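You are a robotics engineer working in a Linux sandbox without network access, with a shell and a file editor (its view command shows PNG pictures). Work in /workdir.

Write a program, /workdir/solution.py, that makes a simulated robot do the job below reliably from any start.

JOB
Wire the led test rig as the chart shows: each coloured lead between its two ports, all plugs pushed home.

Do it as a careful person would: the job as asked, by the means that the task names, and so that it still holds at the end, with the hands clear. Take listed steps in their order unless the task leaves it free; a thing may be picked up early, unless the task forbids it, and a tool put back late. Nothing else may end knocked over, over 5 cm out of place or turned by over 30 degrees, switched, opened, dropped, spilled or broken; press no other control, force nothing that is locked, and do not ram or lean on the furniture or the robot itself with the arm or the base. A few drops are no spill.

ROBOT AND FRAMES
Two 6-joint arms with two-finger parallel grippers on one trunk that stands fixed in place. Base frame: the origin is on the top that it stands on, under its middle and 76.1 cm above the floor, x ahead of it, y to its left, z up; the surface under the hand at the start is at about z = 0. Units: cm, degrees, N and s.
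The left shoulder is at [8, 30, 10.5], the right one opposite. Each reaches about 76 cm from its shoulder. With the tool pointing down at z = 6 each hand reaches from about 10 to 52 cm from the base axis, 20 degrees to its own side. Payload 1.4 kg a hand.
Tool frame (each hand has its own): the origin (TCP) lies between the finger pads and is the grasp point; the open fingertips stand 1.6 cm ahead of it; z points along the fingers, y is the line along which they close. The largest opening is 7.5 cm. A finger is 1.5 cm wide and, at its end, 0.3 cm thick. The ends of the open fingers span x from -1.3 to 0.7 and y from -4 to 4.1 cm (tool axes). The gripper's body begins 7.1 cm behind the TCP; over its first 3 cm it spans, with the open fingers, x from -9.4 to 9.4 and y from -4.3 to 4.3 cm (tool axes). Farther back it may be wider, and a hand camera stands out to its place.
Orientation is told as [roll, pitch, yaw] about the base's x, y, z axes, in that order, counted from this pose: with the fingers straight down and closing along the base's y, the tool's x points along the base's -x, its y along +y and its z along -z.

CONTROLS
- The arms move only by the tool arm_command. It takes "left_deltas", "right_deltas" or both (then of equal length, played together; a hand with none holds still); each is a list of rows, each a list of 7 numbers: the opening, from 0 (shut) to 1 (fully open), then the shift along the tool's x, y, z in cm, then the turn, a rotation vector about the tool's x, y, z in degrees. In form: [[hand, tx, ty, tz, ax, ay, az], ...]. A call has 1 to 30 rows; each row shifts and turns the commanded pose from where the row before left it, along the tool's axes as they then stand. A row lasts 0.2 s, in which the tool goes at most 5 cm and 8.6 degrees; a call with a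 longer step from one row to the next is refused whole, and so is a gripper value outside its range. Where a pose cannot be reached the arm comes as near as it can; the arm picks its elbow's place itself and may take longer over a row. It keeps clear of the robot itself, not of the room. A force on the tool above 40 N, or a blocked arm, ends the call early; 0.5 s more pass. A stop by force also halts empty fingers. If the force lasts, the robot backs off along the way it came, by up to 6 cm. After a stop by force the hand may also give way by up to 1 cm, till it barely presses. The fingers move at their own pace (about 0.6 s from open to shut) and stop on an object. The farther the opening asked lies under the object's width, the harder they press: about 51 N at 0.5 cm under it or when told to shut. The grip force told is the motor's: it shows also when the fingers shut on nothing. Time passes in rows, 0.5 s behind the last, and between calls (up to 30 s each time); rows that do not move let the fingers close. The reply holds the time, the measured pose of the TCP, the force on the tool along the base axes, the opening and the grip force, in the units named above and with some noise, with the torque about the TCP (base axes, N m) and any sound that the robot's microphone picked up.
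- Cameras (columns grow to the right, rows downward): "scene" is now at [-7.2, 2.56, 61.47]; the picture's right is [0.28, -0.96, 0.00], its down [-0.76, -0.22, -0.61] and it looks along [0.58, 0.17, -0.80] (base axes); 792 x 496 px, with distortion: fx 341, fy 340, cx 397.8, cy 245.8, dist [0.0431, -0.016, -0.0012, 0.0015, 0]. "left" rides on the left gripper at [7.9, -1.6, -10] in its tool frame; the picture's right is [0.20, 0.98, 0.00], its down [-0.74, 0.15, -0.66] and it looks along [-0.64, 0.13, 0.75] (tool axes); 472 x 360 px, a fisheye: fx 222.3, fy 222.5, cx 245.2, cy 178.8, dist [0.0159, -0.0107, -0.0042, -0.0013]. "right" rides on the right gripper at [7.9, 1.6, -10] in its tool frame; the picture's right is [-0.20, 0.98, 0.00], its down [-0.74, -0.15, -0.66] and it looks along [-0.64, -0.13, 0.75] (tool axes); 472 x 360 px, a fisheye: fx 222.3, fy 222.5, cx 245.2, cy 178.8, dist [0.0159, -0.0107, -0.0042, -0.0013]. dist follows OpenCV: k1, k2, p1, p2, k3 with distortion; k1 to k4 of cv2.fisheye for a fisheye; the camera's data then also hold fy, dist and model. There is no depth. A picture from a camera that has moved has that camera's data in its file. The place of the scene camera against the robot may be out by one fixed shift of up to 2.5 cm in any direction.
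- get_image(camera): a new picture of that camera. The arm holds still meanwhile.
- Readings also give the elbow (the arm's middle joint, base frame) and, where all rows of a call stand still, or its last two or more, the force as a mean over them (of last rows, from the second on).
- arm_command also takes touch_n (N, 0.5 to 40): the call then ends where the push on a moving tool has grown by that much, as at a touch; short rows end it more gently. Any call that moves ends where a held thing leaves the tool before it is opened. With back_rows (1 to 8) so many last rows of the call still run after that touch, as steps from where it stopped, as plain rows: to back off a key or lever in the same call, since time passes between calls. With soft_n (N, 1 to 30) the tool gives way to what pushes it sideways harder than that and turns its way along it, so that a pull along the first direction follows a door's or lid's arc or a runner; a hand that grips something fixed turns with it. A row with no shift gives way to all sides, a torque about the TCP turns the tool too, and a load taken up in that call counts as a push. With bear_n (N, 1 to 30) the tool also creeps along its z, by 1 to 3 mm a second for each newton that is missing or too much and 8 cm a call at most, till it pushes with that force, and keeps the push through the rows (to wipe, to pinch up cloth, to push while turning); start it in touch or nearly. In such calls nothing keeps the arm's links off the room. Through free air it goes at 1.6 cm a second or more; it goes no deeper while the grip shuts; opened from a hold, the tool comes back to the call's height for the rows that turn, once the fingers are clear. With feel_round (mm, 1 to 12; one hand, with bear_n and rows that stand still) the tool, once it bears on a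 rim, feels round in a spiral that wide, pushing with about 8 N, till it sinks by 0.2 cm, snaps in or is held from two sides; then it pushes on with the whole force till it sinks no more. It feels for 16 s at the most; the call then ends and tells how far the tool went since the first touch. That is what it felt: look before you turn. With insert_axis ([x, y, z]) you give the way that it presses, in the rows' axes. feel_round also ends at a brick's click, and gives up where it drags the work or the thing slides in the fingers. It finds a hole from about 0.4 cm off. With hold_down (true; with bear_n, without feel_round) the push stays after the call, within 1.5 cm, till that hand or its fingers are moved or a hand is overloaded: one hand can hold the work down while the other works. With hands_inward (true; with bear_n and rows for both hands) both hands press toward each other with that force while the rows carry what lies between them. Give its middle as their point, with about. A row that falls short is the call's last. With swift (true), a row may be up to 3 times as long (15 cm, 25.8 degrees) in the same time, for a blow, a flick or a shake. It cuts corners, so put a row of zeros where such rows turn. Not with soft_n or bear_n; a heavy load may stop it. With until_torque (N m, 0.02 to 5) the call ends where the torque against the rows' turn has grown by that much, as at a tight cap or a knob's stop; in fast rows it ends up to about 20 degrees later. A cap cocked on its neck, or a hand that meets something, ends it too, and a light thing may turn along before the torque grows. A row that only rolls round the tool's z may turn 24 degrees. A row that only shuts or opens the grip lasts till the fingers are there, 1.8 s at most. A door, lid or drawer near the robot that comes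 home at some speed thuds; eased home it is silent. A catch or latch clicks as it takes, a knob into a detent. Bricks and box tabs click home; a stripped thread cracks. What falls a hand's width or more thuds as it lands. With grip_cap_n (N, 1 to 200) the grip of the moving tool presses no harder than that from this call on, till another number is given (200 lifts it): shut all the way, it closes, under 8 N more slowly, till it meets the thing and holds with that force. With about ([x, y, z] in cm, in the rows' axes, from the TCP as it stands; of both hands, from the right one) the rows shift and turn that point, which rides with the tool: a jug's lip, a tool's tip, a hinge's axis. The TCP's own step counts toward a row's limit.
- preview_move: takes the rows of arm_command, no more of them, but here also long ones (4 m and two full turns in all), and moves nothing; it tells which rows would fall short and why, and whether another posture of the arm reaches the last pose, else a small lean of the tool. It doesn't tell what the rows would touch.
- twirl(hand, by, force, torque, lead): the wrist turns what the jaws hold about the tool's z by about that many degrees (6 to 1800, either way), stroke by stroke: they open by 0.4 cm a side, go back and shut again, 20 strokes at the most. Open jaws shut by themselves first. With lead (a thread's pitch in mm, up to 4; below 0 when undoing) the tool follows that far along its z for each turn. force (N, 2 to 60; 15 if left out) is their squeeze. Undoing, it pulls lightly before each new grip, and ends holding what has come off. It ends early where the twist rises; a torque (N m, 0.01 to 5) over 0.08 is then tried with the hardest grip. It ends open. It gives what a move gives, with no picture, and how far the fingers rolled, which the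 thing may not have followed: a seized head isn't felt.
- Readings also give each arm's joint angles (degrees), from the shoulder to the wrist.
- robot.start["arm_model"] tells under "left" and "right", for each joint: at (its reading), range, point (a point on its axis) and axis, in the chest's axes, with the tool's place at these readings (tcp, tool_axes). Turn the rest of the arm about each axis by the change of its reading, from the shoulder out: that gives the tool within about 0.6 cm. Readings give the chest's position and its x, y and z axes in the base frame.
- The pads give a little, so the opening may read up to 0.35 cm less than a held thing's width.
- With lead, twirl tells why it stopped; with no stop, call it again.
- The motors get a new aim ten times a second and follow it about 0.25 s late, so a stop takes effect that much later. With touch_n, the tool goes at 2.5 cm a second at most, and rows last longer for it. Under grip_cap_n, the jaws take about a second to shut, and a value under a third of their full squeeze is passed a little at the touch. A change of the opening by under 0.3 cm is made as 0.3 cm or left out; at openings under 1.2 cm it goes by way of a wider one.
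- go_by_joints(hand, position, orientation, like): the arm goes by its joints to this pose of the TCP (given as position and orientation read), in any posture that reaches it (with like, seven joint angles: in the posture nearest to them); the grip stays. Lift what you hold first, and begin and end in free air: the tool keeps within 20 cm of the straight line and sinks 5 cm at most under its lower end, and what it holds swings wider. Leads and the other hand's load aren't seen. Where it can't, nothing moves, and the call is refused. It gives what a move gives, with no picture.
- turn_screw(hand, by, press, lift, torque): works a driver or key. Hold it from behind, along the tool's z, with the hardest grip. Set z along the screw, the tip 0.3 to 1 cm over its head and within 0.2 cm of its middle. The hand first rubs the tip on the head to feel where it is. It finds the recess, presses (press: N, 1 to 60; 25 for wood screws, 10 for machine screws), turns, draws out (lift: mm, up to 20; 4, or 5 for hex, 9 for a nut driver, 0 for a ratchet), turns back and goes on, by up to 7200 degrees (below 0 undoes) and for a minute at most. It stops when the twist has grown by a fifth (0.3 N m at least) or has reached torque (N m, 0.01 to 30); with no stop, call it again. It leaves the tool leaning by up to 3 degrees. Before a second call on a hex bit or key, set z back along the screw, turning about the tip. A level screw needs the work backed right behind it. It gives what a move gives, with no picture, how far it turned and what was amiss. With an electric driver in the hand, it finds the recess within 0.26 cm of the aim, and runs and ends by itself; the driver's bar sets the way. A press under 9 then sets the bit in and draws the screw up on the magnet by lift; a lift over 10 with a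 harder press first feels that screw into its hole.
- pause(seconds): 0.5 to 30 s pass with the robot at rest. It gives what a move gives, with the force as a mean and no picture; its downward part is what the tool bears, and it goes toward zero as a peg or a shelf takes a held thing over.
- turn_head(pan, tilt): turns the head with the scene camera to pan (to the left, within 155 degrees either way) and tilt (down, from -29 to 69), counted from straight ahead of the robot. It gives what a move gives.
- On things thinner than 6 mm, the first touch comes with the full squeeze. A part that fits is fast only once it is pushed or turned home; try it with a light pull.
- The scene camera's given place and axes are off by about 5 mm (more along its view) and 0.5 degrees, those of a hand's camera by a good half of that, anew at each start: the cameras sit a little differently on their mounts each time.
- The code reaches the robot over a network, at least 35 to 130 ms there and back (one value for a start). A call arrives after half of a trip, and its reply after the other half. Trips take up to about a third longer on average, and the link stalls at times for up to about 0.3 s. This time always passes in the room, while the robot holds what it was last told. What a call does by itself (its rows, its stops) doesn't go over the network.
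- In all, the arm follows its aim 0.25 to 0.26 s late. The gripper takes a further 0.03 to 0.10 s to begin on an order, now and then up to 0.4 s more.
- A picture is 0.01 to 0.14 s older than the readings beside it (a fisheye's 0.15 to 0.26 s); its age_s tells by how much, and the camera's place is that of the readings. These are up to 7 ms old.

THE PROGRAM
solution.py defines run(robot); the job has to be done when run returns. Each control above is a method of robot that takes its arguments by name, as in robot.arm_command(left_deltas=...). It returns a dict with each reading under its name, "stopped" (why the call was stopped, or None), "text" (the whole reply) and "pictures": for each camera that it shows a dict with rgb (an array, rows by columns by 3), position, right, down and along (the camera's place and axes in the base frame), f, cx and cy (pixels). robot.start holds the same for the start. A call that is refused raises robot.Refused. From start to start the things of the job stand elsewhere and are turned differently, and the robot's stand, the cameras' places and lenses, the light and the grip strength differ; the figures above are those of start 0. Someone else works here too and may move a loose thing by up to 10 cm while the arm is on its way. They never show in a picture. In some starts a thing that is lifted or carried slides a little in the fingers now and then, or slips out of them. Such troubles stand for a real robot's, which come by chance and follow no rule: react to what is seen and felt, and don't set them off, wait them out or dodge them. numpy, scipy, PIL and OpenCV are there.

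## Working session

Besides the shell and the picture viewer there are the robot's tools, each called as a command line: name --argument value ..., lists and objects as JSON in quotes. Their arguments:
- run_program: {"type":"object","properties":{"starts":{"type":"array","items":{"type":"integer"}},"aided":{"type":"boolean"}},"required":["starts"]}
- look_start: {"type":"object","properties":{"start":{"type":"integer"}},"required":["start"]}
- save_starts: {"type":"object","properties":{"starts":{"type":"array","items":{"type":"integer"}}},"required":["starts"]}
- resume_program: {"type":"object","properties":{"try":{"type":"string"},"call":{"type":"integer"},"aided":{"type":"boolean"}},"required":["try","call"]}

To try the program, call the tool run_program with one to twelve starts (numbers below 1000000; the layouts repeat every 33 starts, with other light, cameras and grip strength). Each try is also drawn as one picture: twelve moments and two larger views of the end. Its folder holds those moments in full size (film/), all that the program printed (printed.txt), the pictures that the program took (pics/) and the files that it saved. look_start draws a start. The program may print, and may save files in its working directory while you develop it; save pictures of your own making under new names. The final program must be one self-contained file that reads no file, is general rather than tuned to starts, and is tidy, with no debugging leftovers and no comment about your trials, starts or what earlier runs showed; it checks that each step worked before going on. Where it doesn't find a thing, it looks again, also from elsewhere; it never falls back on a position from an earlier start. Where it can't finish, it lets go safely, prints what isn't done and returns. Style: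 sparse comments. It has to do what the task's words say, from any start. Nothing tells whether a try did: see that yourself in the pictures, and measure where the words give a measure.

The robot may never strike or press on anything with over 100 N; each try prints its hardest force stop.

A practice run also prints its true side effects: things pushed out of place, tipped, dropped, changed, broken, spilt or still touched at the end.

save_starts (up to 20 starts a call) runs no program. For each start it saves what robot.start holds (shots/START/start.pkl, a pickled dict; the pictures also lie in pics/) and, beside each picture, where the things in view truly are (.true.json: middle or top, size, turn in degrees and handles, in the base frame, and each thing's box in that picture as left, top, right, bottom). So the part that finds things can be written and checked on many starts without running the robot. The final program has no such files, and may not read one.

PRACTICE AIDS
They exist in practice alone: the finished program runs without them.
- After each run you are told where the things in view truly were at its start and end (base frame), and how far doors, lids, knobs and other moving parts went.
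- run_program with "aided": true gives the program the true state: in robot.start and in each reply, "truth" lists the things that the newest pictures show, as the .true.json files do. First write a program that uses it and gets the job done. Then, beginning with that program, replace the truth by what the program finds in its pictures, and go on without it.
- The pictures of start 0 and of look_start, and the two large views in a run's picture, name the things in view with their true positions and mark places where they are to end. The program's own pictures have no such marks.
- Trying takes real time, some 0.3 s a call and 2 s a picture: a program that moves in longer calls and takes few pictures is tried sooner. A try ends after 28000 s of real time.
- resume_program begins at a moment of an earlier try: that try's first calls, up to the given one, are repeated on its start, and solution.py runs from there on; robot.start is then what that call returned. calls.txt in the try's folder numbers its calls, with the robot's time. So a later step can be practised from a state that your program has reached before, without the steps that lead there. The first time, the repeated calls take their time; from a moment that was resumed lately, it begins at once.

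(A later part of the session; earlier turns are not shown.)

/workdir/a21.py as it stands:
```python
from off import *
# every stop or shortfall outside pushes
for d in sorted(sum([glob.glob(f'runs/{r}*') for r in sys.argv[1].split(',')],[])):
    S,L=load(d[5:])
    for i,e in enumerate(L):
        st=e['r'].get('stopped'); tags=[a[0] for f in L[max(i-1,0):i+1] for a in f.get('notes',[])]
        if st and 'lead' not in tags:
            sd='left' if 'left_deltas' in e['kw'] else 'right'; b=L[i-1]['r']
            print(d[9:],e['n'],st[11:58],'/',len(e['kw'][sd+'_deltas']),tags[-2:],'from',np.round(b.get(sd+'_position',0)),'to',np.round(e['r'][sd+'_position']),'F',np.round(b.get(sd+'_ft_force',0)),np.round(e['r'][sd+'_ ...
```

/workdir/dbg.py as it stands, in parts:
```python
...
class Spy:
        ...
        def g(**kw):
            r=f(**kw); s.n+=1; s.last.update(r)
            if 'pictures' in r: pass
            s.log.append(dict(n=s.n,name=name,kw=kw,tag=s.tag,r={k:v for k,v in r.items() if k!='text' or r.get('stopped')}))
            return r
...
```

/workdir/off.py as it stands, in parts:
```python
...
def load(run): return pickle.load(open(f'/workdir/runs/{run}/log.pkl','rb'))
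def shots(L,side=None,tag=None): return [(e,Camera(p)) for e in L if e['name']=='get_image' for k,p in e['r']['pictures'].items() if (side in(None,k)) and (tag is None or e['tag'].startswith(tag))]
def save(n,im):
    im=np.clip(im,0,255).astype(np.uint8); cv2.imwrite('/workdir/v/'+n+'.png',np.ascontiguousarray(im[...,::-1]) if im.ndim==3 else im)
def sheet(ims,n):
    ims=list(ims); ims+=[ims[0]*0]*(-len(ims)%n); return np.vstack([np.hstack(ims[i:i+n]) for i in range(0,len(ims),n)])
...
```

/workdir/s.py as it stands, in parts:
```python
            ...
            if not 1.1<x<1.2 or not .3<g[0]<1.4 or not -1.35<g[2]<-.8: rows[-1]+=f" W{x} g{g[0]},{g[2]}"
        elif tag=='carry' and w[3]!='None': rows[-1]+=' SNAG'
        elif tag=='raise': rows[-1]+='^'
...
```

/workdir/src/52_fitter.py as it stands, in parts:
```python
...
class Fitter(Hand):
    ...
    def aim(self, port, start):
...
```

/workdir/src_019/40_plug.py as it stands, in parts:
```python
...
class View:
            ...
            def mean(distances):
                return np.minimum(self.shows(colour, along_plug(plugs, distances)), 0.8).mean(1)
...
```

run_program --starts '[99,100,106,112,115,116,118,119,123,125,126,127]' --aided true

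```text
start 99: the program ran to its end; ended at 765 s after 538 calls; force stops 0; side effects: none; picture: runs/024_start99/film.png
truly, at the start (base frame, cm): black test lead middle [26.9, 41.1, 0.3]; black test plug middle [37.4, 39.5, 0.6], turned -111.0 degrees; black test plug middle [35.8, 35.2, 0.6], turned -111.0 degrees; red test lead middle [22.6, 32.8, 0.3]; red test plug middle [32.8, 29.9, 0.6], turned -119.0 degrees; red test plug middle [30.5, 25.9, 0.6], turned -119.0 degrees; orange test lead middle [25.4, 22.3, 0.3]; orange test plug middle [35.8, 20.0, 0.6], turned -116.0 degrees; orange test plug middle [33.8, 15.8, 0.6], turned -116.0 degrees; blue test lead middle [27.4, 13.3, 0.3]; blue test plug middle [37.5, 10.1, 0.6], turned -120.0 degrees; blue test plug middle [35.2, 6.1, 0.6], turned -120.0 degrees; yellow test lead middle [23.3, 3.3, 0.3]; yellow test plug middle [33.5, 0.6, 0.6], turned -117.0 degrees; yellow test plug middle [31.4, -3.5, 0.6], turned -117.0 degrees; green test lead middle [30.1, -7.0, 0.3]
truly, at the end (base frame, cm): black test lead middle [34.9, 25.5, 2.8]; black test plug middle [43.4, 36.4, 4.0], turned -89.0 degrees; black test plug middle [43.4, 14.6, 4.0], turned -90.0 degrees; red test lead middle [33.5, 35.0, 2.1]; red test plug middle [43.4, 40.6, 4.0], turned -90.0 degrees; red test plug middle [43.4, 29.6, 4.0], turned -90.0 degrees; orange test lead middle [33.3, 22.1, 2.1]; orange test plug middle [43.4, 25.4, 4.0], turned -90.0 degrees; orange test plug middle [43.4, 18.8, 4.0], turned -90.0 degrees; blue test lead middle [33.9, -0.1, 2.3]; blue test plug middle [43.4, 6.2, 4.0], turned -90.0 degrees; blue test plug middle [43.4, -8.6, 4.0], turned -91.0 degrees; yellow test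 lead middle [34.0, 2.0, 2.2]; yellow test plug middle [43.4, 10.4, 4.0], turned -90.0 degrees; yellow test plug middle [43.4, -4.4, 4.0], turned -90.0 degrees; green test lead middle [34.5, -10.4, 2.3]
0 missing ['All plugs are home.'] cpu 66

start 100: the program ran to its end; ended at 750 s after 533 calls; force stops 0; side effects: none; picture: runs/024_start100/film.png
truly, at the start (base frame, cm): black test lead middle [21.4, 34.1, 0.3]; black test plug middle [31.6, 31.3, 0.6], turned -118.0 degrees; black test plug middle [29.5, 27.2, 0.6], turned -118.0 degrees; red test lead middle [22.9, 13.1, 0.3]; red test plug middle [31.6, 19.3, 0.6], turned -67.0 degrees; red test plug middle [33.4, 15.0, 0.6], turned -67.0 degrees; orange test lead middle [27.6, 7.3, 0.3]; orange test plug middle [37.9, 9.5, 0.6], turned -91.0 degrees; orange test plug middle [37.9, 4.9, 0.6], turned -91.0 degrees; blue test lead middle [23.0, -5.6, 0.3]; blue test plug middle [32.3, -0.4, 0.6], turned -72.0 degrees; blue test plug middle [33.3, -4.4, 0.6], turned -73.0 degrees; yellow test lead middle [26.2, -10.8, 0.4]; yellow test plug middle [36.6, -9.4, 0.6], turned -96.0 degrees; yellow test plug middle [36.3, -14.0, 0.6], turned -96.0 degrees; green test lead middle [27.1, -25.0, 0.3]
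truly, at the end (base frame, cm): black test lead middle [34.9, 15.6, 2.8]; black test plug middle [43.4, 26.4, 4.0], turned -90.0 degrees; black test plug middle [43.4, 4.6, 4.0], turned -91.0 degrees; red test lead middle [33.5, 25.1, 2.1]; red test plug middle [43.4, 30.6, 4.0], turned -90.0 degrees; red test plug middle [43.4, 19.6, 4.0], turned -90.0 degrees; orange test lead middle [33.3, 12.2, 2.1]; orange test plug middle [43.4, 15.4, 4.0], turned -90.0 degrees; orange test plug middle [43.4, 8.8, 4.0], turned -90.0 degrees; blue test lead middle [34.0, -10.1, 2.2]; blue test plug middle [43.4, -3.8, 4.0], turned -90.0 degrees; blue test plug middle [43.4, -18.6, 4.0], turned -90.0 degrees; yellow test lead middle [34.0, -8.0, 2.2]; yellow test plug middle [43.4, 0.4, 4.0], turned -90.0 degrees; yellow test plug middle [43.4, -14.4, 4.0], turned -90.0 degrees; green test lead middle [34.4, -19.8, 2.4]
0 missing ['All plugs are home.'] cpu 69

start 106: the program ran to its end; ended at 755 s after 530 calls; force stops 0; side effects: none; picture: runs/024_start106/film.png
truly, at the start (base frame, cm): black test lead middle [29.6, 23.1, 0.3]; black test plug middle [39.9, 25.8, 0.6], turned -87.0 degrees; black test plug middle [40.1, 21.2, 0.6], turned -87.0 degrees; red test lead middle [24.4, 6.8, 0.3]; red test plug middle [31.2, 14.7, 0.6], turned -59.0 degrees; red test plug middle [34.1, 11.1, 0.6], turned -54.0 degrees; orange test lead middle [22.5, 3.1, 0.4]; orange test plug middle [32.8, 5.2, 0.7], turned -90.0 degrees; orange test plug middle [33.0, 0.5, 0.6], turned -93.0 degrees; blue test lead middle [27.8, -7.1, 0.3]; blue test plug middle [38.0, -5.7, 0.6], turned -87.0 degrees; blue test plug middle [38.3, -10.3, 0.6], turned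 -87.0 degrees; yellow test lead middle [16.5, -10.2, 0.3]; yellow test plug middle [26.4, -6.5, 0.7], turned -83.0 degrees; yellow test plug middle [27.0, -11.1, 0.6], turned -83.0 degrees; green test lead middle [19.2, -22.9, 0.3]
truly, at the end (base frame, cm): black test lead middle [34.9, 10.5, 2.8]; black test plug middle [43.4, 21.4, 4.0], turned -90.0 degrees; black test plug middle [43.4, -0.4, 4.0], turned -90.0 degrees; red test lead middle [33.5, 20.0, 2.1]; red test plug middle [43.4, 25.6, 4.0], turned -90.0 degrees; red test plug middle [43.4, 14.6, 4.0], turned -90.0 degrees; orange test lead middle [33.3, 7.1, 2.1]; orange test plug middle [43.4, 10.4, 4.0], turned -90.0 degrees; orange test plug middle [43.4, 3.8, 4.0], turned -90.0 degrees; blue test lead middle [33.9, -15.7, 2.2]; blue test plug middle [43.4, -8.8, 4.0], turned -90.0 degrees; blue test plug middle [43.4, -23.6, 4.0], turned -90.0 degrees; yellow test lead middle [33.8, -12.1, 2.2]; yellow test plug middle [43.4, -4.6, 4.0], turned -89.0 degrees; yellow test plug middle [43.4, -19.4, 4.0], turned -90.0 degrees; green test lead middle [34.4, -24.9, 2.4]
0 missing ['All plugs are home.'] cpu 71

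start 112: the program ran to its end; ended at 824 s after 587 calls; force stops 0; side effects: none; picture: runs/024_start112/film.png
truly, at the start (base frame, cm): black test lead middle [26.4, 34.1, 0.3]; black test plug middle [37.0, 34.2, 0.6], turned -102.0 degrees; black test plug middle [36.1, 29.7, 0.6], turned -102.0 degrees; red test lead middle [23.4, 21.5, 0.3]; red test plug middle [33.7, 24.1, 0.6], turned -88.0 degrees; red test plug middle [33.8, 19.5, 0.6], turned -88.0 degrees; orange test lead middle [21.9, 15.0, 0.3]; orange test plug middle [32.5, 14.7, 0.6], turned -104.0 degrees; orange test plug middle [31.4, 10.3, 0.6], turned -104.0 degrees; blue test lead middle [25.4, 2.7, 0.3]; blue test plug middle [35.9, 4.4, 0.6], turned -93.0 degrees; blue test plug middle [35.6, -0.2, 0.6], turned -93.0 degrees; yellow test lead middle [19.9, -8.0, 0.3]; yellow test plug middle [30.4, -4.6, 0.6], turned -79.0 degrees; yellow test plug middle [29.8, -9.1, 0.6], turned -82.0 degrees; green test lead middle [22.4, -15.9, 0.3]
truly, at the end (base frame, cm): black test lead middle [34.9, 20.7, 2.7]; black test plug middle [43.4, 31.4, 4.0], turned -90.0 degrees; black test plug middle [43.4, 9.6, 4.0], turned -90.0 degrees; red test lead middle [34.0, 27.9, 2.2]; red test plug middle [43.4, 35.6, 4.0], turned -90.0 degrees; red test plug middle [43.4, 24.6, 4.0], turned -90.0 degrees; orange test lead middle [33.3, 17.2, 2.0]; orange test plug middle [43.4, 20.4, 4.0], turned -90.0 degrees; orange test plug middle [43.4, 13.8, 4.0], turned -90.0 degrees; blue test lead middle [35.3, -6.2, 2.5]; blue test plug middle [43.4, -13.6, 4.0], turned -90.0 degrees; blue test plug middle [43.4, 1.2, 4.0], turned -90.0 degrees; yellow test lead middle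 [33.9, -2.1, 1.9]; yellow test plug middle [43.4, 5.4, 4.0], turned -89.0 degrees; yellow test plug middle [43.4, -9.4, 4.0], turned -90.0 degrees; green test lead middle [34.5, -14.8, 2.2]
0 missing ['All plugs are home.'] cpu 77

start 115: the program ran to its end; ended at 775 s after 512 calls; force stops 0; side effects: none; picture: runs/024_start115/film.png
truly, at the start (base frame, cm): black test lead middle [20.1, 17.9, 0.3]; black test plug middle [27.1, 25.9, 0.6], turned -54.0 degrees; black test plug middle [29.8, 22.2, 0.6], turned -54.0 degrees; red test lead middle [28.6, 21.1, 0.4]; red test plug middle [39.0, 23.0, 0.6], turned -97.0 degrees; red test plug middle [38.5, 18.4, 0.6], turned -97.0 degrees; orange test lead middle [27.3, 10.3, 0.3]; orange test plug middle [37.4, 13.6, 0.6], turned -84.0 degrees; orange test plug middle [37.8, 9.0, 0.6], turned -84.0 degrees; blue test lead middle [29.1, -9.4, 0.6]; blue test plug middle [36.8, -2.6, 0.6], turned -57.0 degrees; blue test plug middle [39.4, -6.4, 0.6], turned -57.0 degrees; yellow test lead middle [23.5, -10.8, 0.3]; yellow test plug middle [34.1, -11.7, 0.6], turned -108.0 degrees; yellow test plug middle [32.7, -16.1, 0.6], turned -108.0 degrees; green test lead middle [26.1, -20.5, 0.3]
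truly, at the end (base frame, cm): black test lead middle [35.0, 11.3, 2.9]; black test plug middle [43.4, 21.4, 4.0], turned -90.0 degrees; black test plug middle [43.4, -0.4, 4.0], turned -91.0 degrees; red test lead middle [35.1, 16.4, 2.6]; red test plug middle [43.4, 25.6, 4.0], turned -90.0 degrees; red test plug middle [43.4, 14.6, 4.0], turned -90.0 degrees; orange test lead middle [33.3, 6.7, 2.0]; orange test plug middle [43.4, 10.4, 4.0], turned -90.0 degrees; orange test plug middle [43.4, 3.8, 4.0], turned -90.0 degrees; blue test lead middle [35.2, -16.3, 2.6]; blue test plug middle [43.4, -23.6, 4.0], turned -90.0 degrees; blue test plug middle [43.4, -8.8, 4.0], turned -90.0 degrees; yellow test lead middle [33.9, -12.0, 1.9]; yellow test plug middle [43.4, -4.6, 4.0], turned -90.0 degrees; yellow test plug middle [43.4, -19.4, 4.0], turned -90.0 degrees; green test lead middle [34.5, -24.9, 2.2]
0 missing ['All plugs are home.'] cpu 66

start 116: the program ran to its end; ended at 728 s after 515 calls; force stops 0; side effects: none; picture: runs/024_start116/film.png
truly, at the start (base frame, cm): black test lead middle [24.3, 36.7, 0.3]; black test plug middle [34.9, 35.5, 0.6], turned -109.0 degrees; black test plug middle [33.4, 31.2, 0.6], turned -109.0 degrees; red test lead middle [25.7, 25.3, 0.3]; red test plug middle [36.0, 27.6, 0.6], turned -90.0 degrees; red test plug middle [36.0, 23.0, 0.6], turned -90.0 degrees; orange test lead middle [29.0, 13.2, 0.3]; orange test plug middle [39.3, 15.6, 0.6], turned -90.0 degrees; orange test plug middle [39.3, 11.0, 0.6], turned -90.0 degrees; blue test lead middle [24.4, 3.1, 0.3]; blue test plug middle [34.4, 6.7, 0.6], turned -83.0 degrees; blue test plug middle [35.0, 2.1, 0.6], turned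 -83.0 degrees; yellow test lead middle [23.4, -11.0, 0.3]; yellow test plug middle [32.2, -5.0, 0.6], turned -68.0 degrees; yellow test plug middle [33.9, -9.3, 0.6], turned -68.0 degrees; green test lead middle [28.0, -17.2, 0.3]
truly, at the end (base frame, cm): black test lead middle [36.2, 20.5, 2.8]; black test plug middle [43.4, 9.6, 4.0], turned -90.0 degrees; black test plug middle [43.4, 31.4, 4.0], turned -90.0 degrees; red test lead middle [33.5, 30.0, 2.1]; red test plug middle [43.4, 35.6, 4.0], turned -90.0 degrees; red test plug middle [43.4, 24.6, 4.0], turned -90.0 degrees; orange test lead middle [33.3, 17.0, 2.1]; orange test plug middle [43.4, 20.4, 4.0], turned -90.0 degrees; orange test plug middle [43.4, 13.8, 4.0], turned -90.0 degrees; blue test lead middle [35.2, -6.2, 2.5]; blue test plug middle [43.4, -13.6, 4.0], turned -90.0 degrees; blue test plug middle [43.4, 1.2, 4.0], turned -90.0 degrees; yellow test lead middle [33.9, -2.0, 2.0]; yellow test plug middle [43.4, 5.4, 4.0], turned -90.0 degrees; yellow test plug middle [43.4, -9.4, 4.0], turned -90.0 degrees; green test lead middle [34.5, -14.8, 2.2]
0 missing ['All plugs are home.'] cpu 65

start 118: the program ran to its end; ended at 831 s after 564 calls; force stops 0; side effects: none; picture: runs/024_start118/film.png
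truly, at the start (base frame, cm): black test lead middle [25.4, 29.0, 0.3]; black test plug middle [35.5, 25.7, 0.6], turned -120.0 degrees; black test plug middle [33.2, 21.7, 0.6], turned -120.0 degrees; red test lead middle [19.9, 13.4, 0.3]; red test plug middle [30.5, 14.5, 0.6], turned -97.0 degrees; red test plug middle [29.8, 9.9, 0.7], turned -96.0 degrees; orange test lead middle [29.1, 10.4, 0.3]; orange test plug middle [39.2, 7.1, 0.6], turned -121.0 degrees; orange test plug middle [36.9, 3.2, 0.6], turned -121.0 degrees; blue test lead middle [28.5, -2.0, 0.3]; blue test plug middle [39.1, -1.6, 0.6], turned -100.0 degrees; blue test plug middle [38.3, -6.1, 0.6], turned -100.0 degrees; yellow test lead middle [19.2, -6.0, 0.3]; yellow test plug middle [29.8, -6.4, 0.6], turned -105.0 degrees; yellow test plug middle [28.6, -10.9, 0.6], turned -105.0 degrees; green test lead middle [22.3, -20.2, 0.3]
truly, at the end (base frame, cm): black test lead middle [34.9, 10.5, 2.9]; black test plug middle [43.4, 21.4, 4.0], turned -89.0 degrees; black test plug middle [43.4, -0.4, 4.0], turned -91.0 degrees; red test lead middle [33.5, 20.2, 2.1]; red test plug middle [43.4, 25.6, 4.0], turned -90.0 degrees; red test plug middle [43.4, 14.6, 4.0], turned -91.0 degrees; orange test lead middle [33.4, 7.5, 2.0]; orange test plug middle [43.4, 10.4, 4.0], turned -91.0 degrees; orange test plug middle [43.4, 3.8, 4.0], turned -90.0 degrees; blue test lead middle [33.8, -16.2, 2.1]; blue test plug middle [43.4, -8.8, 4.0], turned -90.0 degrees; blue test plug middle [43.4, -23.6, 4.0], turned -90.0 degrees; yellow test lead middle [33.8, -12.1, 2.2]; yellow test plug middle [43.4, -4.6, 4.0], turned -89.0 degrees; yellow test plug middle [43.4, -19.4, 4.0], turned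 -90.0 degrees; green test lead middle [34.5, -24.9, 2.1]
0 missing ['All plugs are home.'] cpu 65

start 119: the program ran to its end; ended at 759 s after 561 calls; force stops 0; side effects: none; picture: runs/024_start119/film.png
truly, at the start (base frame, cm): black test lead middle [23.9, 30.8, 0.4]; black test plug middle [33.7, 35.0, 0.6], turned -81.0 degrees; black test plug middle [34.4, 30.3, 0.7], turned -80.0 degrees; red test lead middle [29.4, 26.8, 0.3]; red test plug middle [40.2, 26.6, 0.6], turned -102.0 degrees; red test plug middle [38.7, 22.2, 0.6], turned -104.0 degrees; orange test lead middle [20.9, 16.0, 0.3]; orange test plug middle [31.5, 15.9, 0.6], turned -103.0 degrees; orange test plug middle [30.4, 11.5, 0.6], turned -103.0 degrees; blue test lead middle [22.9, 8.3, 0.3]; blue test plug middle [33.4, 7.1, 0.6], turned -109.0 degrees; blue test plug middle [32.0, 2.8, 0.6], turned -109.0 degrees; yellow test lead middle [26.8, -5.2, 0.3]; yellow test plug middle [37.4, -4.9, 0.6], turned -101.0 degrees; yellow test plug middle [36.5, -9.4, 0.6], turned -101.0 degrees; green test lead middle [25.0, -16.7, 0.3]
truly, at the end (base frame, cm): black test lead middle [40.5, 24.3, 3.9]; black test plug middle [43.4, 9.7, 4.0], turned -92.0 degrees; black test plug middle [43.4, 31.5, 4.0], turned -92.0 degrees; red test lead middle [33.5, 29.5, 2.2]; red test plug middle [43.4, 35.5, 4.0], turned -86.0 degrees; red test plug middle [43.4, 24.6, 4.0], turned -91.0 degrees; orange test lead middle [33.3, 17.1, 2.1]; orange test plug middle [43.4, 20.4, 4.0], turned -90.0 degrees; orange test plug middle [43.4, 13.8, 4.0], turned -90.0 degrees; blue test lead middle [33.9, -5.1, 2.2]; blue test plug middle [43.4, 1.2, 4.0], turned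 -90.0 degrees; blue test plug middle [43.4, -13.6, 4.0], turned -91.0 degrees; yellow test lead middle [34.0, -3.0, 2.2]; yellow test plug middle [43.4, 5.4, 4.0], turned -89.0 degrees; yellow test plug middle [43.4, -9.4, 4.0], turned -90.0 degrees; green test lead middle [34.4, -14.7, 2.4]
0 missing ['All plugs are home.'] cpu 59

start 123: the program ran to its end; ended at 843 s after 579 calls; force stops 0; side effects: none; picture: runs/024_start123/film.png
truly, at the start (base frame, cm): black test lead middle [25.0, 27.8, 0.3]; black test plug middle [32.1, 35.7, 0.6], turned -53.0 degrees; black test plug middle [34.8, 32.0, 0.6], turned -52.0 degrees; red test lead middle [21.1, 19.1, 0.3]; red test plug middle [29.5, 25.6, 0.6], turned -65.0 degrees; red test plug middle [31.4, 21.4, 0.6], turned -65.0 degrees; orange test lead middle [29.2, 16.3, 0.3]; orange test plug middle [39.8, 18.8, 0.6], turned -99.0 degrees; orange test plug middle [39.1, 14.2, 0.6], turned -99.0 degrees; blue test lead middle [24.5, 3.2, 0.3]; blue test plug middle [35.1, 4.2, 0.6], turned -97.0 degrees; blue test plug middle [34.5, -0.4, 0.6], turned -97.0 degrees; yellow test lead middle [29.6, -11.7, 0.3]; yellow test plug middle [37.9, -5.1, 0.6], turned -64.0 degrees; yellow test plug middle [39.9, -9.2, 0.6], turned -64.0 degrees; green test lead middle [26.0, -20.4, 0.3]
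truly, at the end (base frame, cm): black test lead middle [37.9, 20.4, 2.9]; black test plug middle [43.4, 9.6, 4.0], turned -91.0 degrees; black test plug middle [43.4, 31.4, 4.0], turned -90.0 degrees; red test lead middle [34.7, 30.4, 2.3]; red test plug middle [43.4, 24.6, 4.0], turned -90.0 degrees; red test plug middle [43.4, 35.6, 4.0], turned -90.0 degrees; orange test lead middle [33.5, 15.5, 2.1]; orange test plug middle [43.4, 20.4, 4.0], turned -90.0 degrees; orange test plug middle [43.4, 13.8, 4.0], turned -90.0 degrees; blue test lead middle [33.9, -5.2, 2.3]; blue test plug middle [43.4, 1.2, 4.0], turned -90.0 degrees; blue test plug middle [43.4, -13.6, 4.0], turned -90.0 degrees; yellow test lead middle [34.0, -2.9, 2.2]; yellow test plug middle [43.4, 5.4, 4.0], turned -89.0 degrees; yellow test plug middle [43.4, -9.4, 4.0], turned -90.0 degrees; green test lead middle [34.4, -14.8, 2.4]
0 missing ['All plugs are home.'] cpu 76

start 125: the program ran to its end; ended at 934 s after 638 calls; force stops 0; side effects: none; picture: runs/024_start125/film.png
truly, at the start (base frame, cm): black test lead middle [26.9, 35.2, 0.3]; black test plug middle [37.4, 34.3, 0.6], turned -108.0 degrees; black test plug middle [36.0, 29.9, 0.6], turned -108.0 degrees; red test lead middle [19.4, 22.2, 0.3]; red test plug middle [30.0, 22.9, 0.6], turned -99.0 degrees; red test plug middle [29.3, 18.4, 0.6], turned -99.0 degrees; orange test lead middle [26.9, 12.1, 0.3]; orange test plug middle [37.2, 15.3, 0.6], turned -85.0 degrees; orange test plug middle [37.3, 10.7, 0.6], turned -86.0 degrees; blue test lead middle [21.6, 5.7, 0.3]; blue test plug middle [31.8, 5.4, 0.6], turned -106.0 degrees; blue test plug middle [31.6, 1.4, 0.6], turned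 -104.0 degrees; yellow test lead middle [25.7, -6.0, 0.3]; yellow test plug middle [35.4, -2.9, 0.6], turned -76.0 degrees; yellow test plug middle [36.5, -7.4, 0.6], turned -76.0 degrees; green test lead middle [13.8, -9.3, 0.3]
truly, at the end (base frame, cm): black test lead middle [34.9, 20.5, 2.8]; black test plug middle [43.4, 31.4, 4.0], turned -90.0 degrees; black test plug middle [43.4, 9.6, 4.0], turned -90.0 degrees; red test lead middle [33.5, 30.0, 2.0]; red test plug middle [43.4, 35.6, 4.0], turned -90.0 degrees; red test plug middle [43.4, 24.6, 4.0], turned -90.0 degrees; orange test lead middle [33.3, 17.1, 2.1]; orange test plug middle [43.4, 20.4, 4.0], turned -90.0 degrees; orange test plug middle [43.4, 13.8, 4.0], turned -90.0 degrees; blue test lead middle [34.4, -4.3, 2.4]; blue test plug middle [43.4, 1.2, 4.0], turned -90.0 degrees; blue test plug middle [43.4, -13.6, 4.0], turned -90.0 degrees; yellow test lead middle [33.9, -2.5, 2.1]; yellow test plug middle [43.4, 5.4, 4.0], turned -89.0 degrees; yellow test plug middle [43.4, -9.4, 4.0], turned -90.0 degrees; green test lead middle [30.4, -17.6, 1.3]
1 missing [] cpu 77

start 126: the program ran to its end; ended at 794 s after 539 calls; force stops 0; side effects: none; picture: runs/024_start126/film.png
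truly, at the start (base frame, cm): black test lead middle [21.5, 28.1, 0.3]; black test plug middle [32.1, 27.0, 0.6], turned -108.0 degrees; black test plug middle [30.7, 22.6, 0.6], turned -108.0 degrees; red test lead middle [21.0, 17.4, 0.3]; red test plug middle [31.6, 17.9, 0.6], turned -100.0 degrees; red test plug middle [30.8, 13.3, 0.6], turned -100.0 degrees; orange test lead middle [24.0, 5.9, 0.3]; orange test plug middle [34.3, 8.3, 0.6], turned -90.0 degrees; orange test plug middle [34.3, 3.7, 0.6], turned -90.0 degrees; blue test lead middle [20.9, -2.4, 0.3]; blue test plug middle [31.5, -1.6, 0.6], turned -99.0 degrees; blue test plug middle [30.8, -6.2, 0.6], turned -99.0 degrees; yellow test lead middle [28.5, -9.2, 0.3]; yellow test plug middle [39.0, -6.8, 0.6], turned -95.0 degrees; yellow test plug middle [38.6, -11.4, 0.6], turned -95.0 degrees; green test lead middle [26.6, -31.0, 0.5]
truly, at the end (base frame, cm): black test lead middle [35.1, 10.1, 2.4]; black test plug middle [43.4, 21.4, 4.0], turned -90.0 degrees; black test plug middle [43.4, -0.4, 4.0], turned -90.0 degrees; red test lead middle [33.5, 20.1, 2.1]; red test plug middle [43.4, 25.6, 4.0], turned -90.0 degrees; red test plug middle [43.4, 14.6, 4.0], turned -90.0 degrees; orange test lead middle [33.3, 7.0, 2.0]; orange test plug middle [43.4, 10.4, 4.0], turned -90.0 degrees; orange test plug middle [43.4, 3.8, 4.0], turned -90.0 degrees; blue test lead middle [35.2, -16.2, 2.9]; blue test plug middle [43.4, -23.6, 4.0], turned -90.0 degrees; blue test plug middle [43.4, -8.8, 4.0], turned -90.0 degrees; yellow test lead middle [33.9, -12.5, 2.1]; yellow test plug middle [43.4, -4.6, 4.0], turned -90.0 degrees; yellow test plug middle [43.4, -19.4, 4.0], turned -90.0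 degrees; green test lead middle [35.5, -24.1, 1.9]
0 missing ['All plugs are home.'] cpu 72

start 127: the program ran to its end; ended at 1141 s after 806 calls; force stops 1, the hardest at 44 N; side effects: none; picture: runs/024_start127/film.png
truly, at the start (base frame, cm): black test lead middle [31.0, 38.9, 0.3]; black test plug middle [41.5, 37.2, 0.6], turned -112.0 degrees; black test plug middle [39.8, 32.9, 0.6], turned -112.0 degrees; red test lead middle [21.0, 15.6, 0.3]; red test plug middle [30.7, 20.2, 0.6], turned -78.0 degrees; red test plug middle [31.5, 15.4, 0.6], turned -74.0 degrees; orange test lead middle [29.2, 11.5, 0.4]; orange test plug middle [38.8, 13.9, 0.6], turned -91.0 degrees; orange test plug middle [40.2, 9.4, 0.6], turned -92.0 degrees; blue test lead middle [27.6, 0.2, 0.3]; blue test plug middle [38.2, 1.2, 0.6], turned -97.0 degrees; blue test plug middle [37.6, -3.3, 0.6], turned -97.0 degrees; yellow test lead middle [23.2, -8.6, 0.3]; yellow test plug middle [33.7, -7.3, 0.6], turned -96.0 degrees; yellow test plug middle [33.2, -11.9, 0.6], turned -96.0 degrees; green test lead middle [26.8, -21.1, 0.3]
truly, at the end (base frame, cm): black test lead middle [35.2, 15.4, 2.1]; black test plug middle [43.4, 26.4, 4.0], turned -90.0 degrees; black test plug middle [43.4, 4.6, 4.0], turned -90.0 degrees; red test lead middle [33.7, 24.6, 2.1]; red test plug middle [43.4, 30.6, 4.0], turned -90.0 degrees; red test plug middle [43.4, 19.6, 4.0], turned -90.0 degrees; orange test lead middle [33.3, 12.1, 2.2]; orange test plug middle [43.4, 15.4, 4.0], turned -90.0 degrees; orange test plug middle [43.4, 8.8, 4.0], turned -90.0 degrees; blue test lead middle [35.1, -11.2, 2.5]; blue test plug middle [43.4, -18.6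, 4.0], turned -90.0 degrees; blue test plug middle [43.4, -3.8, 4.0], turned -90.0 degrees; yellow test lead middle [33.9, -7.1, 1.9]; yellow test plug middle [43.4, 0.4, 4.0], turned -90.0 degrees; yellow test plug middle [43.4, -14.4, 4.0], turned -90.0 degrees; green test lead middle [34.5, -19.7, 2.1]
0 missing ['All plugs are home.'] cpu 111
```

```bash
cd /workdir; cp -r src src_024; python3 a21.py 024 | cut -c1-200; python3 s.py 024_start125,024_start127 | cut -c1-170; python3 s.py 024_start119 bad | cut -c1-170
```

```text
start99 486 row 1 (left hand): the held thing left the tool / 12 ['carry'] from [40.  1.  3.] to [39.  1.  4.] F [1. 1. 3.] [-2.  2. -0.]
== 024_start125 clean 0 of 44 t t934
  19 wire red (-15,20,-8)>0 SNAG
  38 wire red (-17,21,1)>0 SNAG s 12/0!
  74 wire red (-14,16,-81)>2 SNAG s 16/0!
  109 wire ora (-8,12,5)>3 SNAG s 12/0!
  140 wire ora (-7,8,-34)>4 SNAG s 16/0!
  176 wire pur (-15,-33,-33)>13 SNAG^^ s 6/0!
  210 wire pur (-4,-28,2)>11 SNAG s 12/0!
  244 wire blu (-14,-2,-15)>10 SNAG s 16/0!
  281 wire blu (-12,0,61)>7 SNAG s 16/0!
  314 wire bla (-9,26,-21)>5 SNAG^ s 16/0!
  353 wire bla (-3,30,44)>1 e-3,-1 SNAG s 16/4!
  392 wire yel (-10,-7,14)>6 SNAG^^^ s 16/4!
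  434 wire yel (-8,-12,-5)>9 e-5,0 SNAG s 16/4!
  473 wire gre (-19,-16,-27)>12 SNAG s 16/0!
  513 search green -6.99 0.43
  517 search green 5.01 0.43
  521 search green -18.99 0.43
  521 tug gre (-16,-7,-71)>(-19,-8) s0 k0 cr0.6 c0.09
  532 search green -18.3 0.18
  536 search green -6.3 0.18
  540 search green -30.3 0.18
  545 search green -18.3 0.17
  549 search green -6.3 0.17
  553 search green -30.3 0.17
  558 search green -18.3 0.18
  562 search green -6.3 0.18
  566 search green -30.3 0.18
  570 search green 5.7 0.18
  574 search green -36. 0.18
  579 search green -18.3 0.16
  583 search green -6.3 0.16
  587 search green -30.3 0.16
  591 search green 5.7 0.16
  595 search green -36. 0.16
  600 search green -18.3 0.17
  604 search green -6.3 0.17
  608 search green -30.3 0.17
  612 search green 5.7 0.17
  616 search green -36. 0.17
  621 search green -18.3 0.16
  625 search green -6.3 0.16
  629 search green -30.3 0.16
  633 search green 5.7 0.16
  637 search green -36. 0.16
== 024_start127 clean 0 of 20 t t1140
  19 wire red (-14,22,14)>0 SNAG s 12/0!
  55 tug red (-12,17,-9)>(-18,26) s8 k0 cr0.6 SNAG SNAG
  69 tug red (-11,21,-29)>(-13,32) s8 k0 cr0.53 SNAG SNAG
  84 wire red (-7,27,-21)>2 e0,1 SNAG s 16/0!
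  118 wire yel (-12,-10,-8)>9 SNAG^ s 12/0!
  156 wire yel (-9,-4,37)>6 SNAG^^^ s 16/0!
  197 wire gre (-8,-22,-2)>12 SNAG^ s 6/0!
  234 wire gre (-7,-18,31)>8 SNAG^^^ s 12/0!
  272 wire blu (-8,-2,-7)>7 e0,-1 SNAG s 16/0!
  308 wire blu (-5,4,9)>10 e-1.5,0 SNAG^ s 16/-8!
  349 wire ora (-10,16,-50)>4 W0.0 g0.9,-1.06
  368 wire ora (-11,15,-57)>4 SNAG s 16/0!
  404 tug ora (-4,19,-27)>(-10,23) s4 k0 cr0.08 e-1.5,0 SNAG SNAG
  419 wire ora (-6,26,32)>3 e-1.5,0 SNAG s 16/4!
  454 wire bla (-5,35,-15)>5 SNAG s 16/0!
  490 wire bla (-8,27,59)>1 e0,-1 SNAG^ s 16/4!
  526 wire pur (-12,-30,25)>11 W1.14 g1.0,-0.7 SNAG^^^ S(-0.0,-0.9) s 12/0?^^^ S(0.1,-1.4)^ s 12/0? SNAG
  619 wire pur (-9,-19,4)>11 SNAG^ s 12/0!
  656 wire pur (-9,-32,-42)>13 e0,1 W1.14 g1.02,-0.68 SNAG^^^ S(-0.0,-0.9)^^^ S(0.0,-1.0)^^^ S(0.3,-1.4)^^^ S(-0.1,-1.2) SNAG
  751 wire pur (-7,-29,-34)>13 e0,-2 W1.17 g1.06,-0.76 SNAG^^^ S(0.1,-0.8) s 12/0!
== 024_start119 clean 0 of 14 t t758
  19 wire blu (-13,-0,-19)>10 SNAG s 16/4!
  55 wire blu (-10,2,60)>7 SNAG s 16/0!
  89 wire bla (-11,27,10)>1 e-3,0 SNAG^ s 6/0!
  123 wire bla (-8,35,34)>5 e0,-1 SNAG s 16/0!
  160 wire red (-6,19,-12)>2 e-5,0 W1.15 g0.24,-1.3 SNAG^ s 6/0!
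  196 wire red (-4,25,-2)>0 SNAG^^^ S(-0.4,-0.6)^^^ S(-0.2,-0.7)^^^ s 12/0!
  279 wire ora (-15,8,-12)>4 SNAG s 12/0!
  312 wire ora (-5,16,13)>3 e-1.5,0 SNAG s 16/4!
  348 wire yel (-9,-13,-12)>9 SNAG s 16/0!
  383 wire yel (-4,-7,6)>6 e-1.5,0 SNAG s 16/4!
  419 wire gre (-10,-18,-2)>8 e0,-1 SNAG s 16/0!
  455 wire gre (-9,-22,-47)>12 e0,1 SNAG^ s 16/0!
  490 wire pur (-13,-28,1)>11 SNAG s 16/0!
  526 wire pur (-11,-33,-54)>13 SNAG^ s 12/0!
```

```bash
cd /workdir; sed -i "s/w\[3\]!='None'/w[3] not in('None','False')/" s.py; python3 sv.py 024_start125:473,509,528,9999; awk '$1>=505 && $1<=535' runs/024_start125/notes.txt | grep -v shown | cut -c1-200; python3 - <<'E'
from off import *
b=cv2.imread('v/b.png')[...,::-1]
S,L=load('024_start125'); ims=[c.rgb[::-1,::-1] for e,c in shots(L) if c.fisheye and 510<e['n']<533][:6]
ims=[cv2.resize(255*np.clip(i/np.percentile(i,98),0,1)**.8,(484,369)) for i in ims]
save('b',np.vstack([b,sheet(ims,3)]))
E
```

```text
508 t750 filled 13 0
509 t750 loose green [-15.6   -6.99 -70.97   0.43]
513 t758 loose green
513 t758 search green -6.99 0.43
517 t764 loose green
517 t764 search green 5.01 0.43
521 t770 loose green [-14.85  -6.03  71.71   0.46]
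521 t770 search green -18.99 0.43
521 t770 cost 1.67
521 t770 tug green [-15.6   -6.99   0.64 -70.97   0.  ] [-18.6   -7.99   0.64] 0. 0 0.6
523 t775 pick green 6 [-15.41  -6.97   0.99 -76.38 -13.64] 0.09 10 0 [0 0 0]
527 t783 filled 13 0
528 t783 loose green [-15.59  -6.93 -70.66   0.18]
532 t789 loose green [-14.96  -5.94  54.6    0.14]
532 t789 search green -18.3 0.18
```

View /workdir/v/b.png

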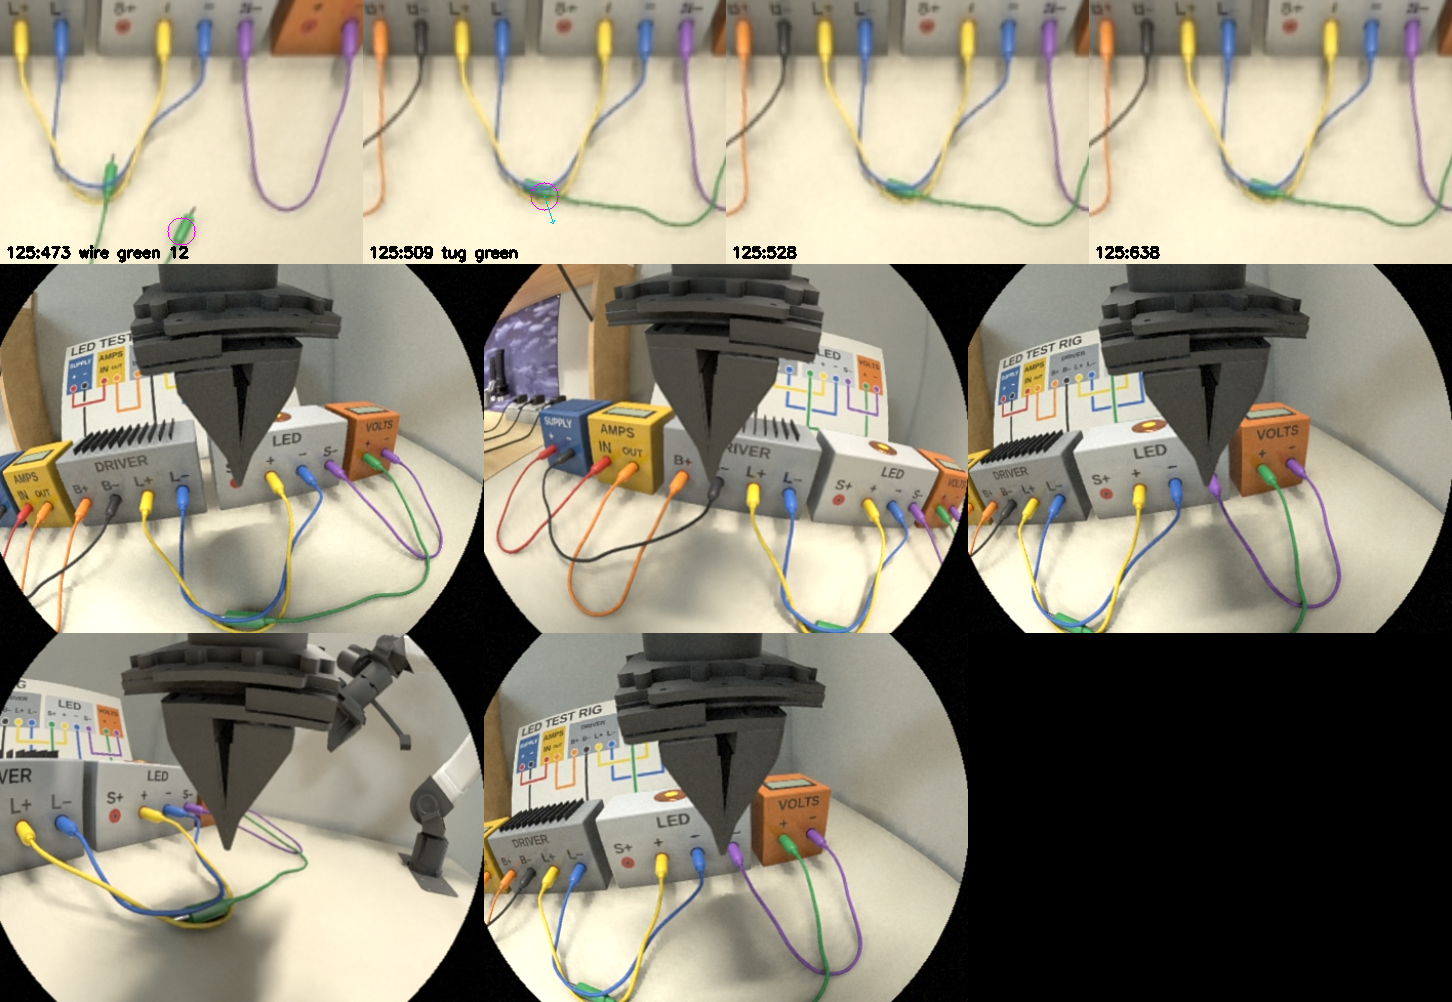

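```bash
cd /workdir; awk '$1>=656 && $1<=700' runs/024_start127/notes.txt | grep -v "shown\|loose\|lead " | sed 's/true None//' | cut -c1-130 | head -42; cat a19.py; python3 a19.py 023,024 2>&1 | tail -30 | cut -c1-200
```

```text
656 t949 wire purple [ -8.59 -32.19   0.64 -41.78   0.  ] 0. 13
658 t953 pick purple 6 [ -8.4  -32.32   0.65 -41.35   0.22] 0.45 5 0 [0 1 0]
660 t956 pick purple 2 [ -8.46 -32.29   0.66 -43.27  -0.78] 0.37 6 0
664 t962 light 1.26 2.7 1.6
665 t964 flat 1.26 [ 1.3  0.2 12.7] 1.33
667 t965 shut [ 1.02 -0.   -0.68  0.2 ] 1.14 False [ 0.8  1.1 12.1]
669 t977 carry False 1.14 [0.7 1.8 3.4]
672 t979 aim purple 13 [-0.47 -0.09  0.15] [ 0.33 -0.98 -0.01]  F [-3.5  0.  -0.2] 7
675 t982 touch purple 13 [ 0.12 -0.08 -0.19] [-0.16  0.42 -0.42]  F [-2.6 -1.  -0.3] 6
676 t984 raise purple 13 [ 0.17 -0.03 -0.02] [-0.21  0.21 -0.19]  F [ 0.9 -1.2 -1. ] 6
677 t985 raise purple 13 [ 0.16 -0.05 -0.1 ] [-0.2   0.21 -0.19]  F [-2.  -1.3  0.3] 6
678 t986 raise purple 13 [ 0.16 -0.06 -0.1 ] [-0.2   0.21 -0.19]  F [-2.4  0.3  0.6] 6
679 t987 stroke0.25 purple 13 [ 0.16 -0.07 -0.11] [-0.2   0.21 -0.19]  F [-2.6 -0.5  0. ] 6
680 t988 stroke0.05 purple 13 [ 0.16 -0.06 -0.24] [-0.13  0.31 -0.22]  F [-7.5 -1.1  0.4] 6
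681 t989 stroke-0.15 purple 13 [ 0.14  0.01 -0.47] [ 0.01  0.61 -0.09]  F [-6.1 -0.8  2.4] 6
682 t990 stroke-0.35 purple 13 [ 0.14 -0.02 -0.79] [ 0.14  0.92 -0.26]  F [-6.3 -1.6  2.1] 6
683 t991 stroke-0.55 purple 13 [ 0.13 -0.01 -0.91] [0.13 1.1  0.18]  F [-5.7  0.8  2.2] 6
683 t991 felt False
687 t995 aim purple 13 [-0.63  0.06  0.32] [ 0.09 -0.11 -0.11]  F [-3.4 -0.5 -0.1] 6
688 t995 aim purple 13 [-0.66  0.06  0.32] [ 0.09 -0.09 -0.17]  F [-3.4 -0.5 -0.1] 6
691 t999 touch purple 13 [ 0.08 -0.02 -0.19] [-0.05  0.71  0.03]  F [-3.6 -0.3 -1.8] 6
692 t1001 raise purple 13 [ 0.15 -0.04  0.02] [ 0.02  0.51 -0.01]  F [ 0.6  0.1 -1.4] 6
693 t1002 raise purple 13 [ 0.16 -0.01  0.03] [0.03 0.5  0.09]  F [ 0.2  0.2 -3. ] 6
694 t1003 raise purple 13 [ 0.17 -0.05  0.06] [ 0.34  0.42 -0.39]  F [-0.6 -0.5 -1. ] 6
695 t1004 stroke0.45 purple 13 [ 0.14 -0.01 -0.03] [ 0.16  0.51 -0.08]  F [-1.3  0.2 -0.4] 6
696 t1005 stroke0.25 purple 13 [ 0.09 -0.08 -0.15] [ 0.23  0.61 -0.22]  F [-4.7 -0.8  0.8] 6
697 t1006 stroke0.05 purple 13 [ 0.09  0.03 -0.19] [0.18 0.61 0.12]  F [-5.8  0.3  2.5] 6
698 t1007 stroke-0.15 purple 13 [ 0.1   0.02 -0.41] [ 0.23  0.81 -0.01]  F [-6.5  0.1  2.7] 6
699 t1008 stroke-0.35 purple 13 [ 0.11  0.02 -0.64] [ 0.36  1.12 -0.08]  F [-7.5  0.4  2.8] 6
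700 t1009 stroke-0.55 purple 13 [ 0.11  0.04 -0.83] [ 0.49  1.32 -0.15]  F [-5.8  0.2  2.2] 6
from off import *
# per feel: last aim, touch, end (estimate), true tip error, true tilt
A=[]
for d in sorted(sum([glob.glob(f'runs/{r}*') for r in sys.argv[1].split(',')],[])):
    S,L=load(d[5:]); N=[(e['n'],a) for e in L for a in e.get('notes',[])]
    oy=None
    for i,(n,a) in enumerate(N):
        if a[0]=='shut': g=a[1]; k=0
        if a[0]=='aim': aim=a
        if a[0]=='touch': t=a; st=[]
        if a[0].startswith('stroke'): st.append(a)
        if a[0]=='felt':
            k+=1; tr=t[6]; A.append((a[1],k,aim[3],t[3],st[-1][3],len(st),float(st[-1][0][6:])))
            if not a[1] or len(sys.argv)>2:
                e='' if tr is None else 'truez %.2f tilt %.0f'%(tr[2]-4+3*np.sin(np.radians(tr[4]-90)),tr[4]-90)
                print(d[9:],n,t[1][:3],t[2],k,a[1],'g',g[[0,2]],'aim',aim[3],'touch',t[3],'end',st[-1][3],e)
F=[a for a in A if a[1]==1]; print(len(F),np.mean([a[0] for a in F]))
for i,nm in((2,'aim'),(3,'touch'),(4,'end')): X=np.array([a[i] for a in F if a[0]]); print(nm,X.mean(0),X.std(0))
print(np.bincount([a[5] for a in F if a[0]]))
start38 513 pur 11 1 False g [ 0.72 -1.15] aim [-0.72 -0.18  0.1 ] touch [-0.06 -0.8  -0.43] end [-0.04 -0.25 -0.92] 
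start38 533 pur 11 2 False g [ 0.72 -1.15] aim [-0.65 -0.03  0.4 ] touch [-0.06 -0.48 -0.29] end [-0.04 -0.35 -0.83] 
start42 240 bla 5 1 False g [ 0.9 -0.9] aim [-0.57  0.03  0.04] touch [-0.29  0.21 -0.47] end [-0.25  0.17 -0.49] truez -0.60 tilt 0
start42 261 bla 5 2 False g [ 0.9 -0.9] aim [-0.82  0.09  0.28] touch [-0.29  0.29 -0.35] end [-0.26  0.14 -0.93] truez -0.40 tilt 0
start42 341 ora 4 1 False g [ 0.7  -1.08] aim [-0.75  0.01  0.18] touch [-0.09  0.3  -0.28] end [-0.06  0.11 -0.47] truez -0.25 tilt -1
start44 518 pur 11 1 False g [ 1.37 -1.12] aim [-0.9  -0.14 -0.14] touch [-0.65 -0.11 -0.04] end [-0.54 -0.11 -0.27] 
start112 490 bla 1 1 False g [ 1.16 -0.81] aim [-0.47  0.11  0.39] touch [0.51 0.1  0.05] end [ 0.53  0.06 -0.71] truez -0.30 tilt 0
start119 229 red 0 1 False g [ 0.57 -1.16] aim [-0.8  -0.58  0.24] touch [-0.09 -0.52 -0.13] end [-0.08 -0.39 -0.63] truez -0.10 tilt 0
start119 251 red 0 2 False g [ 0.57 -1.16] aim [-0.79 -0.46  0.55] touch [-0.12 -0.34 -0.06] end [-0.11 -0.23 -0.72] truez -0.05 tilt -1
start127 559 pur 11 1 False g [ 1.  -0.7] aim [-0.91 -0.07 -0.38] touch [ 0.14  0.22 -0.25] end [ 0.16 -0.02 -0.87] 
start127 595 pur 11 3 False g [ 1.  -0.7] aim [-0.69  0.25  0.58] touch [0.14 0.63 0.17] end [ 0.15  0.1  -1.38] 
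start127 683 pur 13 1 False g [ 1.02 -0.68] aim [-0.47 -0.09  0.15] touch [ 0.12 -0.08 -0.19] end [ 0.13 -0.01 -0.91] 
start127 701 pur 13 2 False g [ 1.02 -0.68] aim [-0.66  0.06  0.32] touch [ 0.08 -0.02 -0.19] end [ 0.11  0.03 -1.03] 
start127 721 pur 13 3 False g [ 1.02 -0.68] aim [-0.73  0.22  0.5 ] touch [ 0.04  0.18 -0.01] end [ 0.06  0.3  -1.35] 
start127 743 pur 13 4 False g [ 1.02 -0.68] aim [-0.54 -0.22  0.42] touch [ 0.27 -0.29  0.16] end [ 0.32 -0.13 -1.25] 
start127 783 pur 13 1 False g [ 1.06 -0.76] aim [-0.71 -0.04  0.08] touch [-0.39 -0.05 -0.58] end [-0.35  0.15 -0.8 ] 
338 0.9733727810650887
aim [-0.84 -0.    0.24] [0.13 0.08 0.15]
touch [-0.03 -0.    0.06] [0.22 0.1  0.23]
end [ 0.19  0.   -0.01] [0.23 0.05 0.11]
[  0   0   0 138 149  42]
```

```bash
cd /workdir; cat > a23.py <<'E'
from off import *
# error of the believed plug height at the port against the measured hold
A=[];G=[]
for d in sorted(sum([glob.glob(f'runs/{r}*') for r in sys.argv[1].split(',')],[])):
    S,L=load(d[5:]); N=[(e['n'],a) for e in L for a in e.get('notes',[])]
    for i,(n,a) in enumerate(N):
        if a[0] in('wire','tug','press'): kind=a[0]
        if a[0]=='shut': g=a[1]; k=0; fz=a[4][2]
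        if a[0]=='light': zl=a[3]
        if a[0]=='aim': aim=a
        if a[0]=='touch' and kind=='wire':
            k+=1
            if k==1:
                tr=aim[6]; G.append(g[2])
                if tr is not None:
                    cz=4+aim[3][2]+3*np.sin(np.radians(aim[4][1]))  # believed centre height
                    A.append((g[2],g[0],g[3],tr[2]-cz,tr[2]+3*np.sin(np.radians(tr[4]-90))-4-aim[3][2],tr[2]-3*np.sin(np.radians(tr[4]-90))-4-aim[3][2],fz,aim[3][2],a[3][2]))
A=np.array(A); print(len(A),A.mean(0),A.std(0)); print(np.percentile(G,[0,2,10,50,90,98,100]))
for lo,hi in((-2,-1.25),(-1.25,-1.15),(-1.15,-1.05),(-1.05,-.95),(-.95,-.85),(-.85,0)):
    m=(A[:,0]>lo)&(A[:,0]<=hi); print(lo,hi,m.sum(),'g %.2f'%A[m,0].mean(),'centre err %.2f+-%.2f'%(A[m,3].mean(),A[m,3].std()),'tip err %.2f+-%.2f'%(A[m,4].mean(),A[m,4].std()),'Fz %.1f'%A[m,6].mean())
print(np.polyfit(A[:,0]+1.08,A[:,3],1))
E
python3 a23.py 021,023,024
```

```text
321 [-1.08  0.9  -0.3  -0.03 -0.02 -0.06 14.    0.24  0.08] [0.11 0.18 0.44 0.1  0.11 0.11 2.66 0.16 0.23]
[-1.7  -1.25 -1.18 -1.09 -0.94 -0.77 -0.53]
-2 -1.25 8 g -1.43 centre err -0.00+-0.11 tip err 0.01+-0.09 Fz 12.7
-1.25 -1.15 57 g -1.18 centre err 0.02+-0.05 tip err 0.02+-0.06 Fz 14.6
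-1.15 -1.05 169 g -1.10 centre err 0.00+-0.05 tip err 0.01+-0.06 Fz 14.1
-1.05 -0.95 58 g -1.01 centre err -0.07+-0.06 tip err -0.05+-0.07 Fz 13.6
-0.95 -0.85 17 g -0.91 centre err -0.18+-0.06 tip err -0.18+-0.10 Fz 13.3
-0.85 0 12 g -0.77 centre err -0.34+-0.10 tip err -0.37+-0.10 Fz 13.9
[-0.55 -0.03]
```

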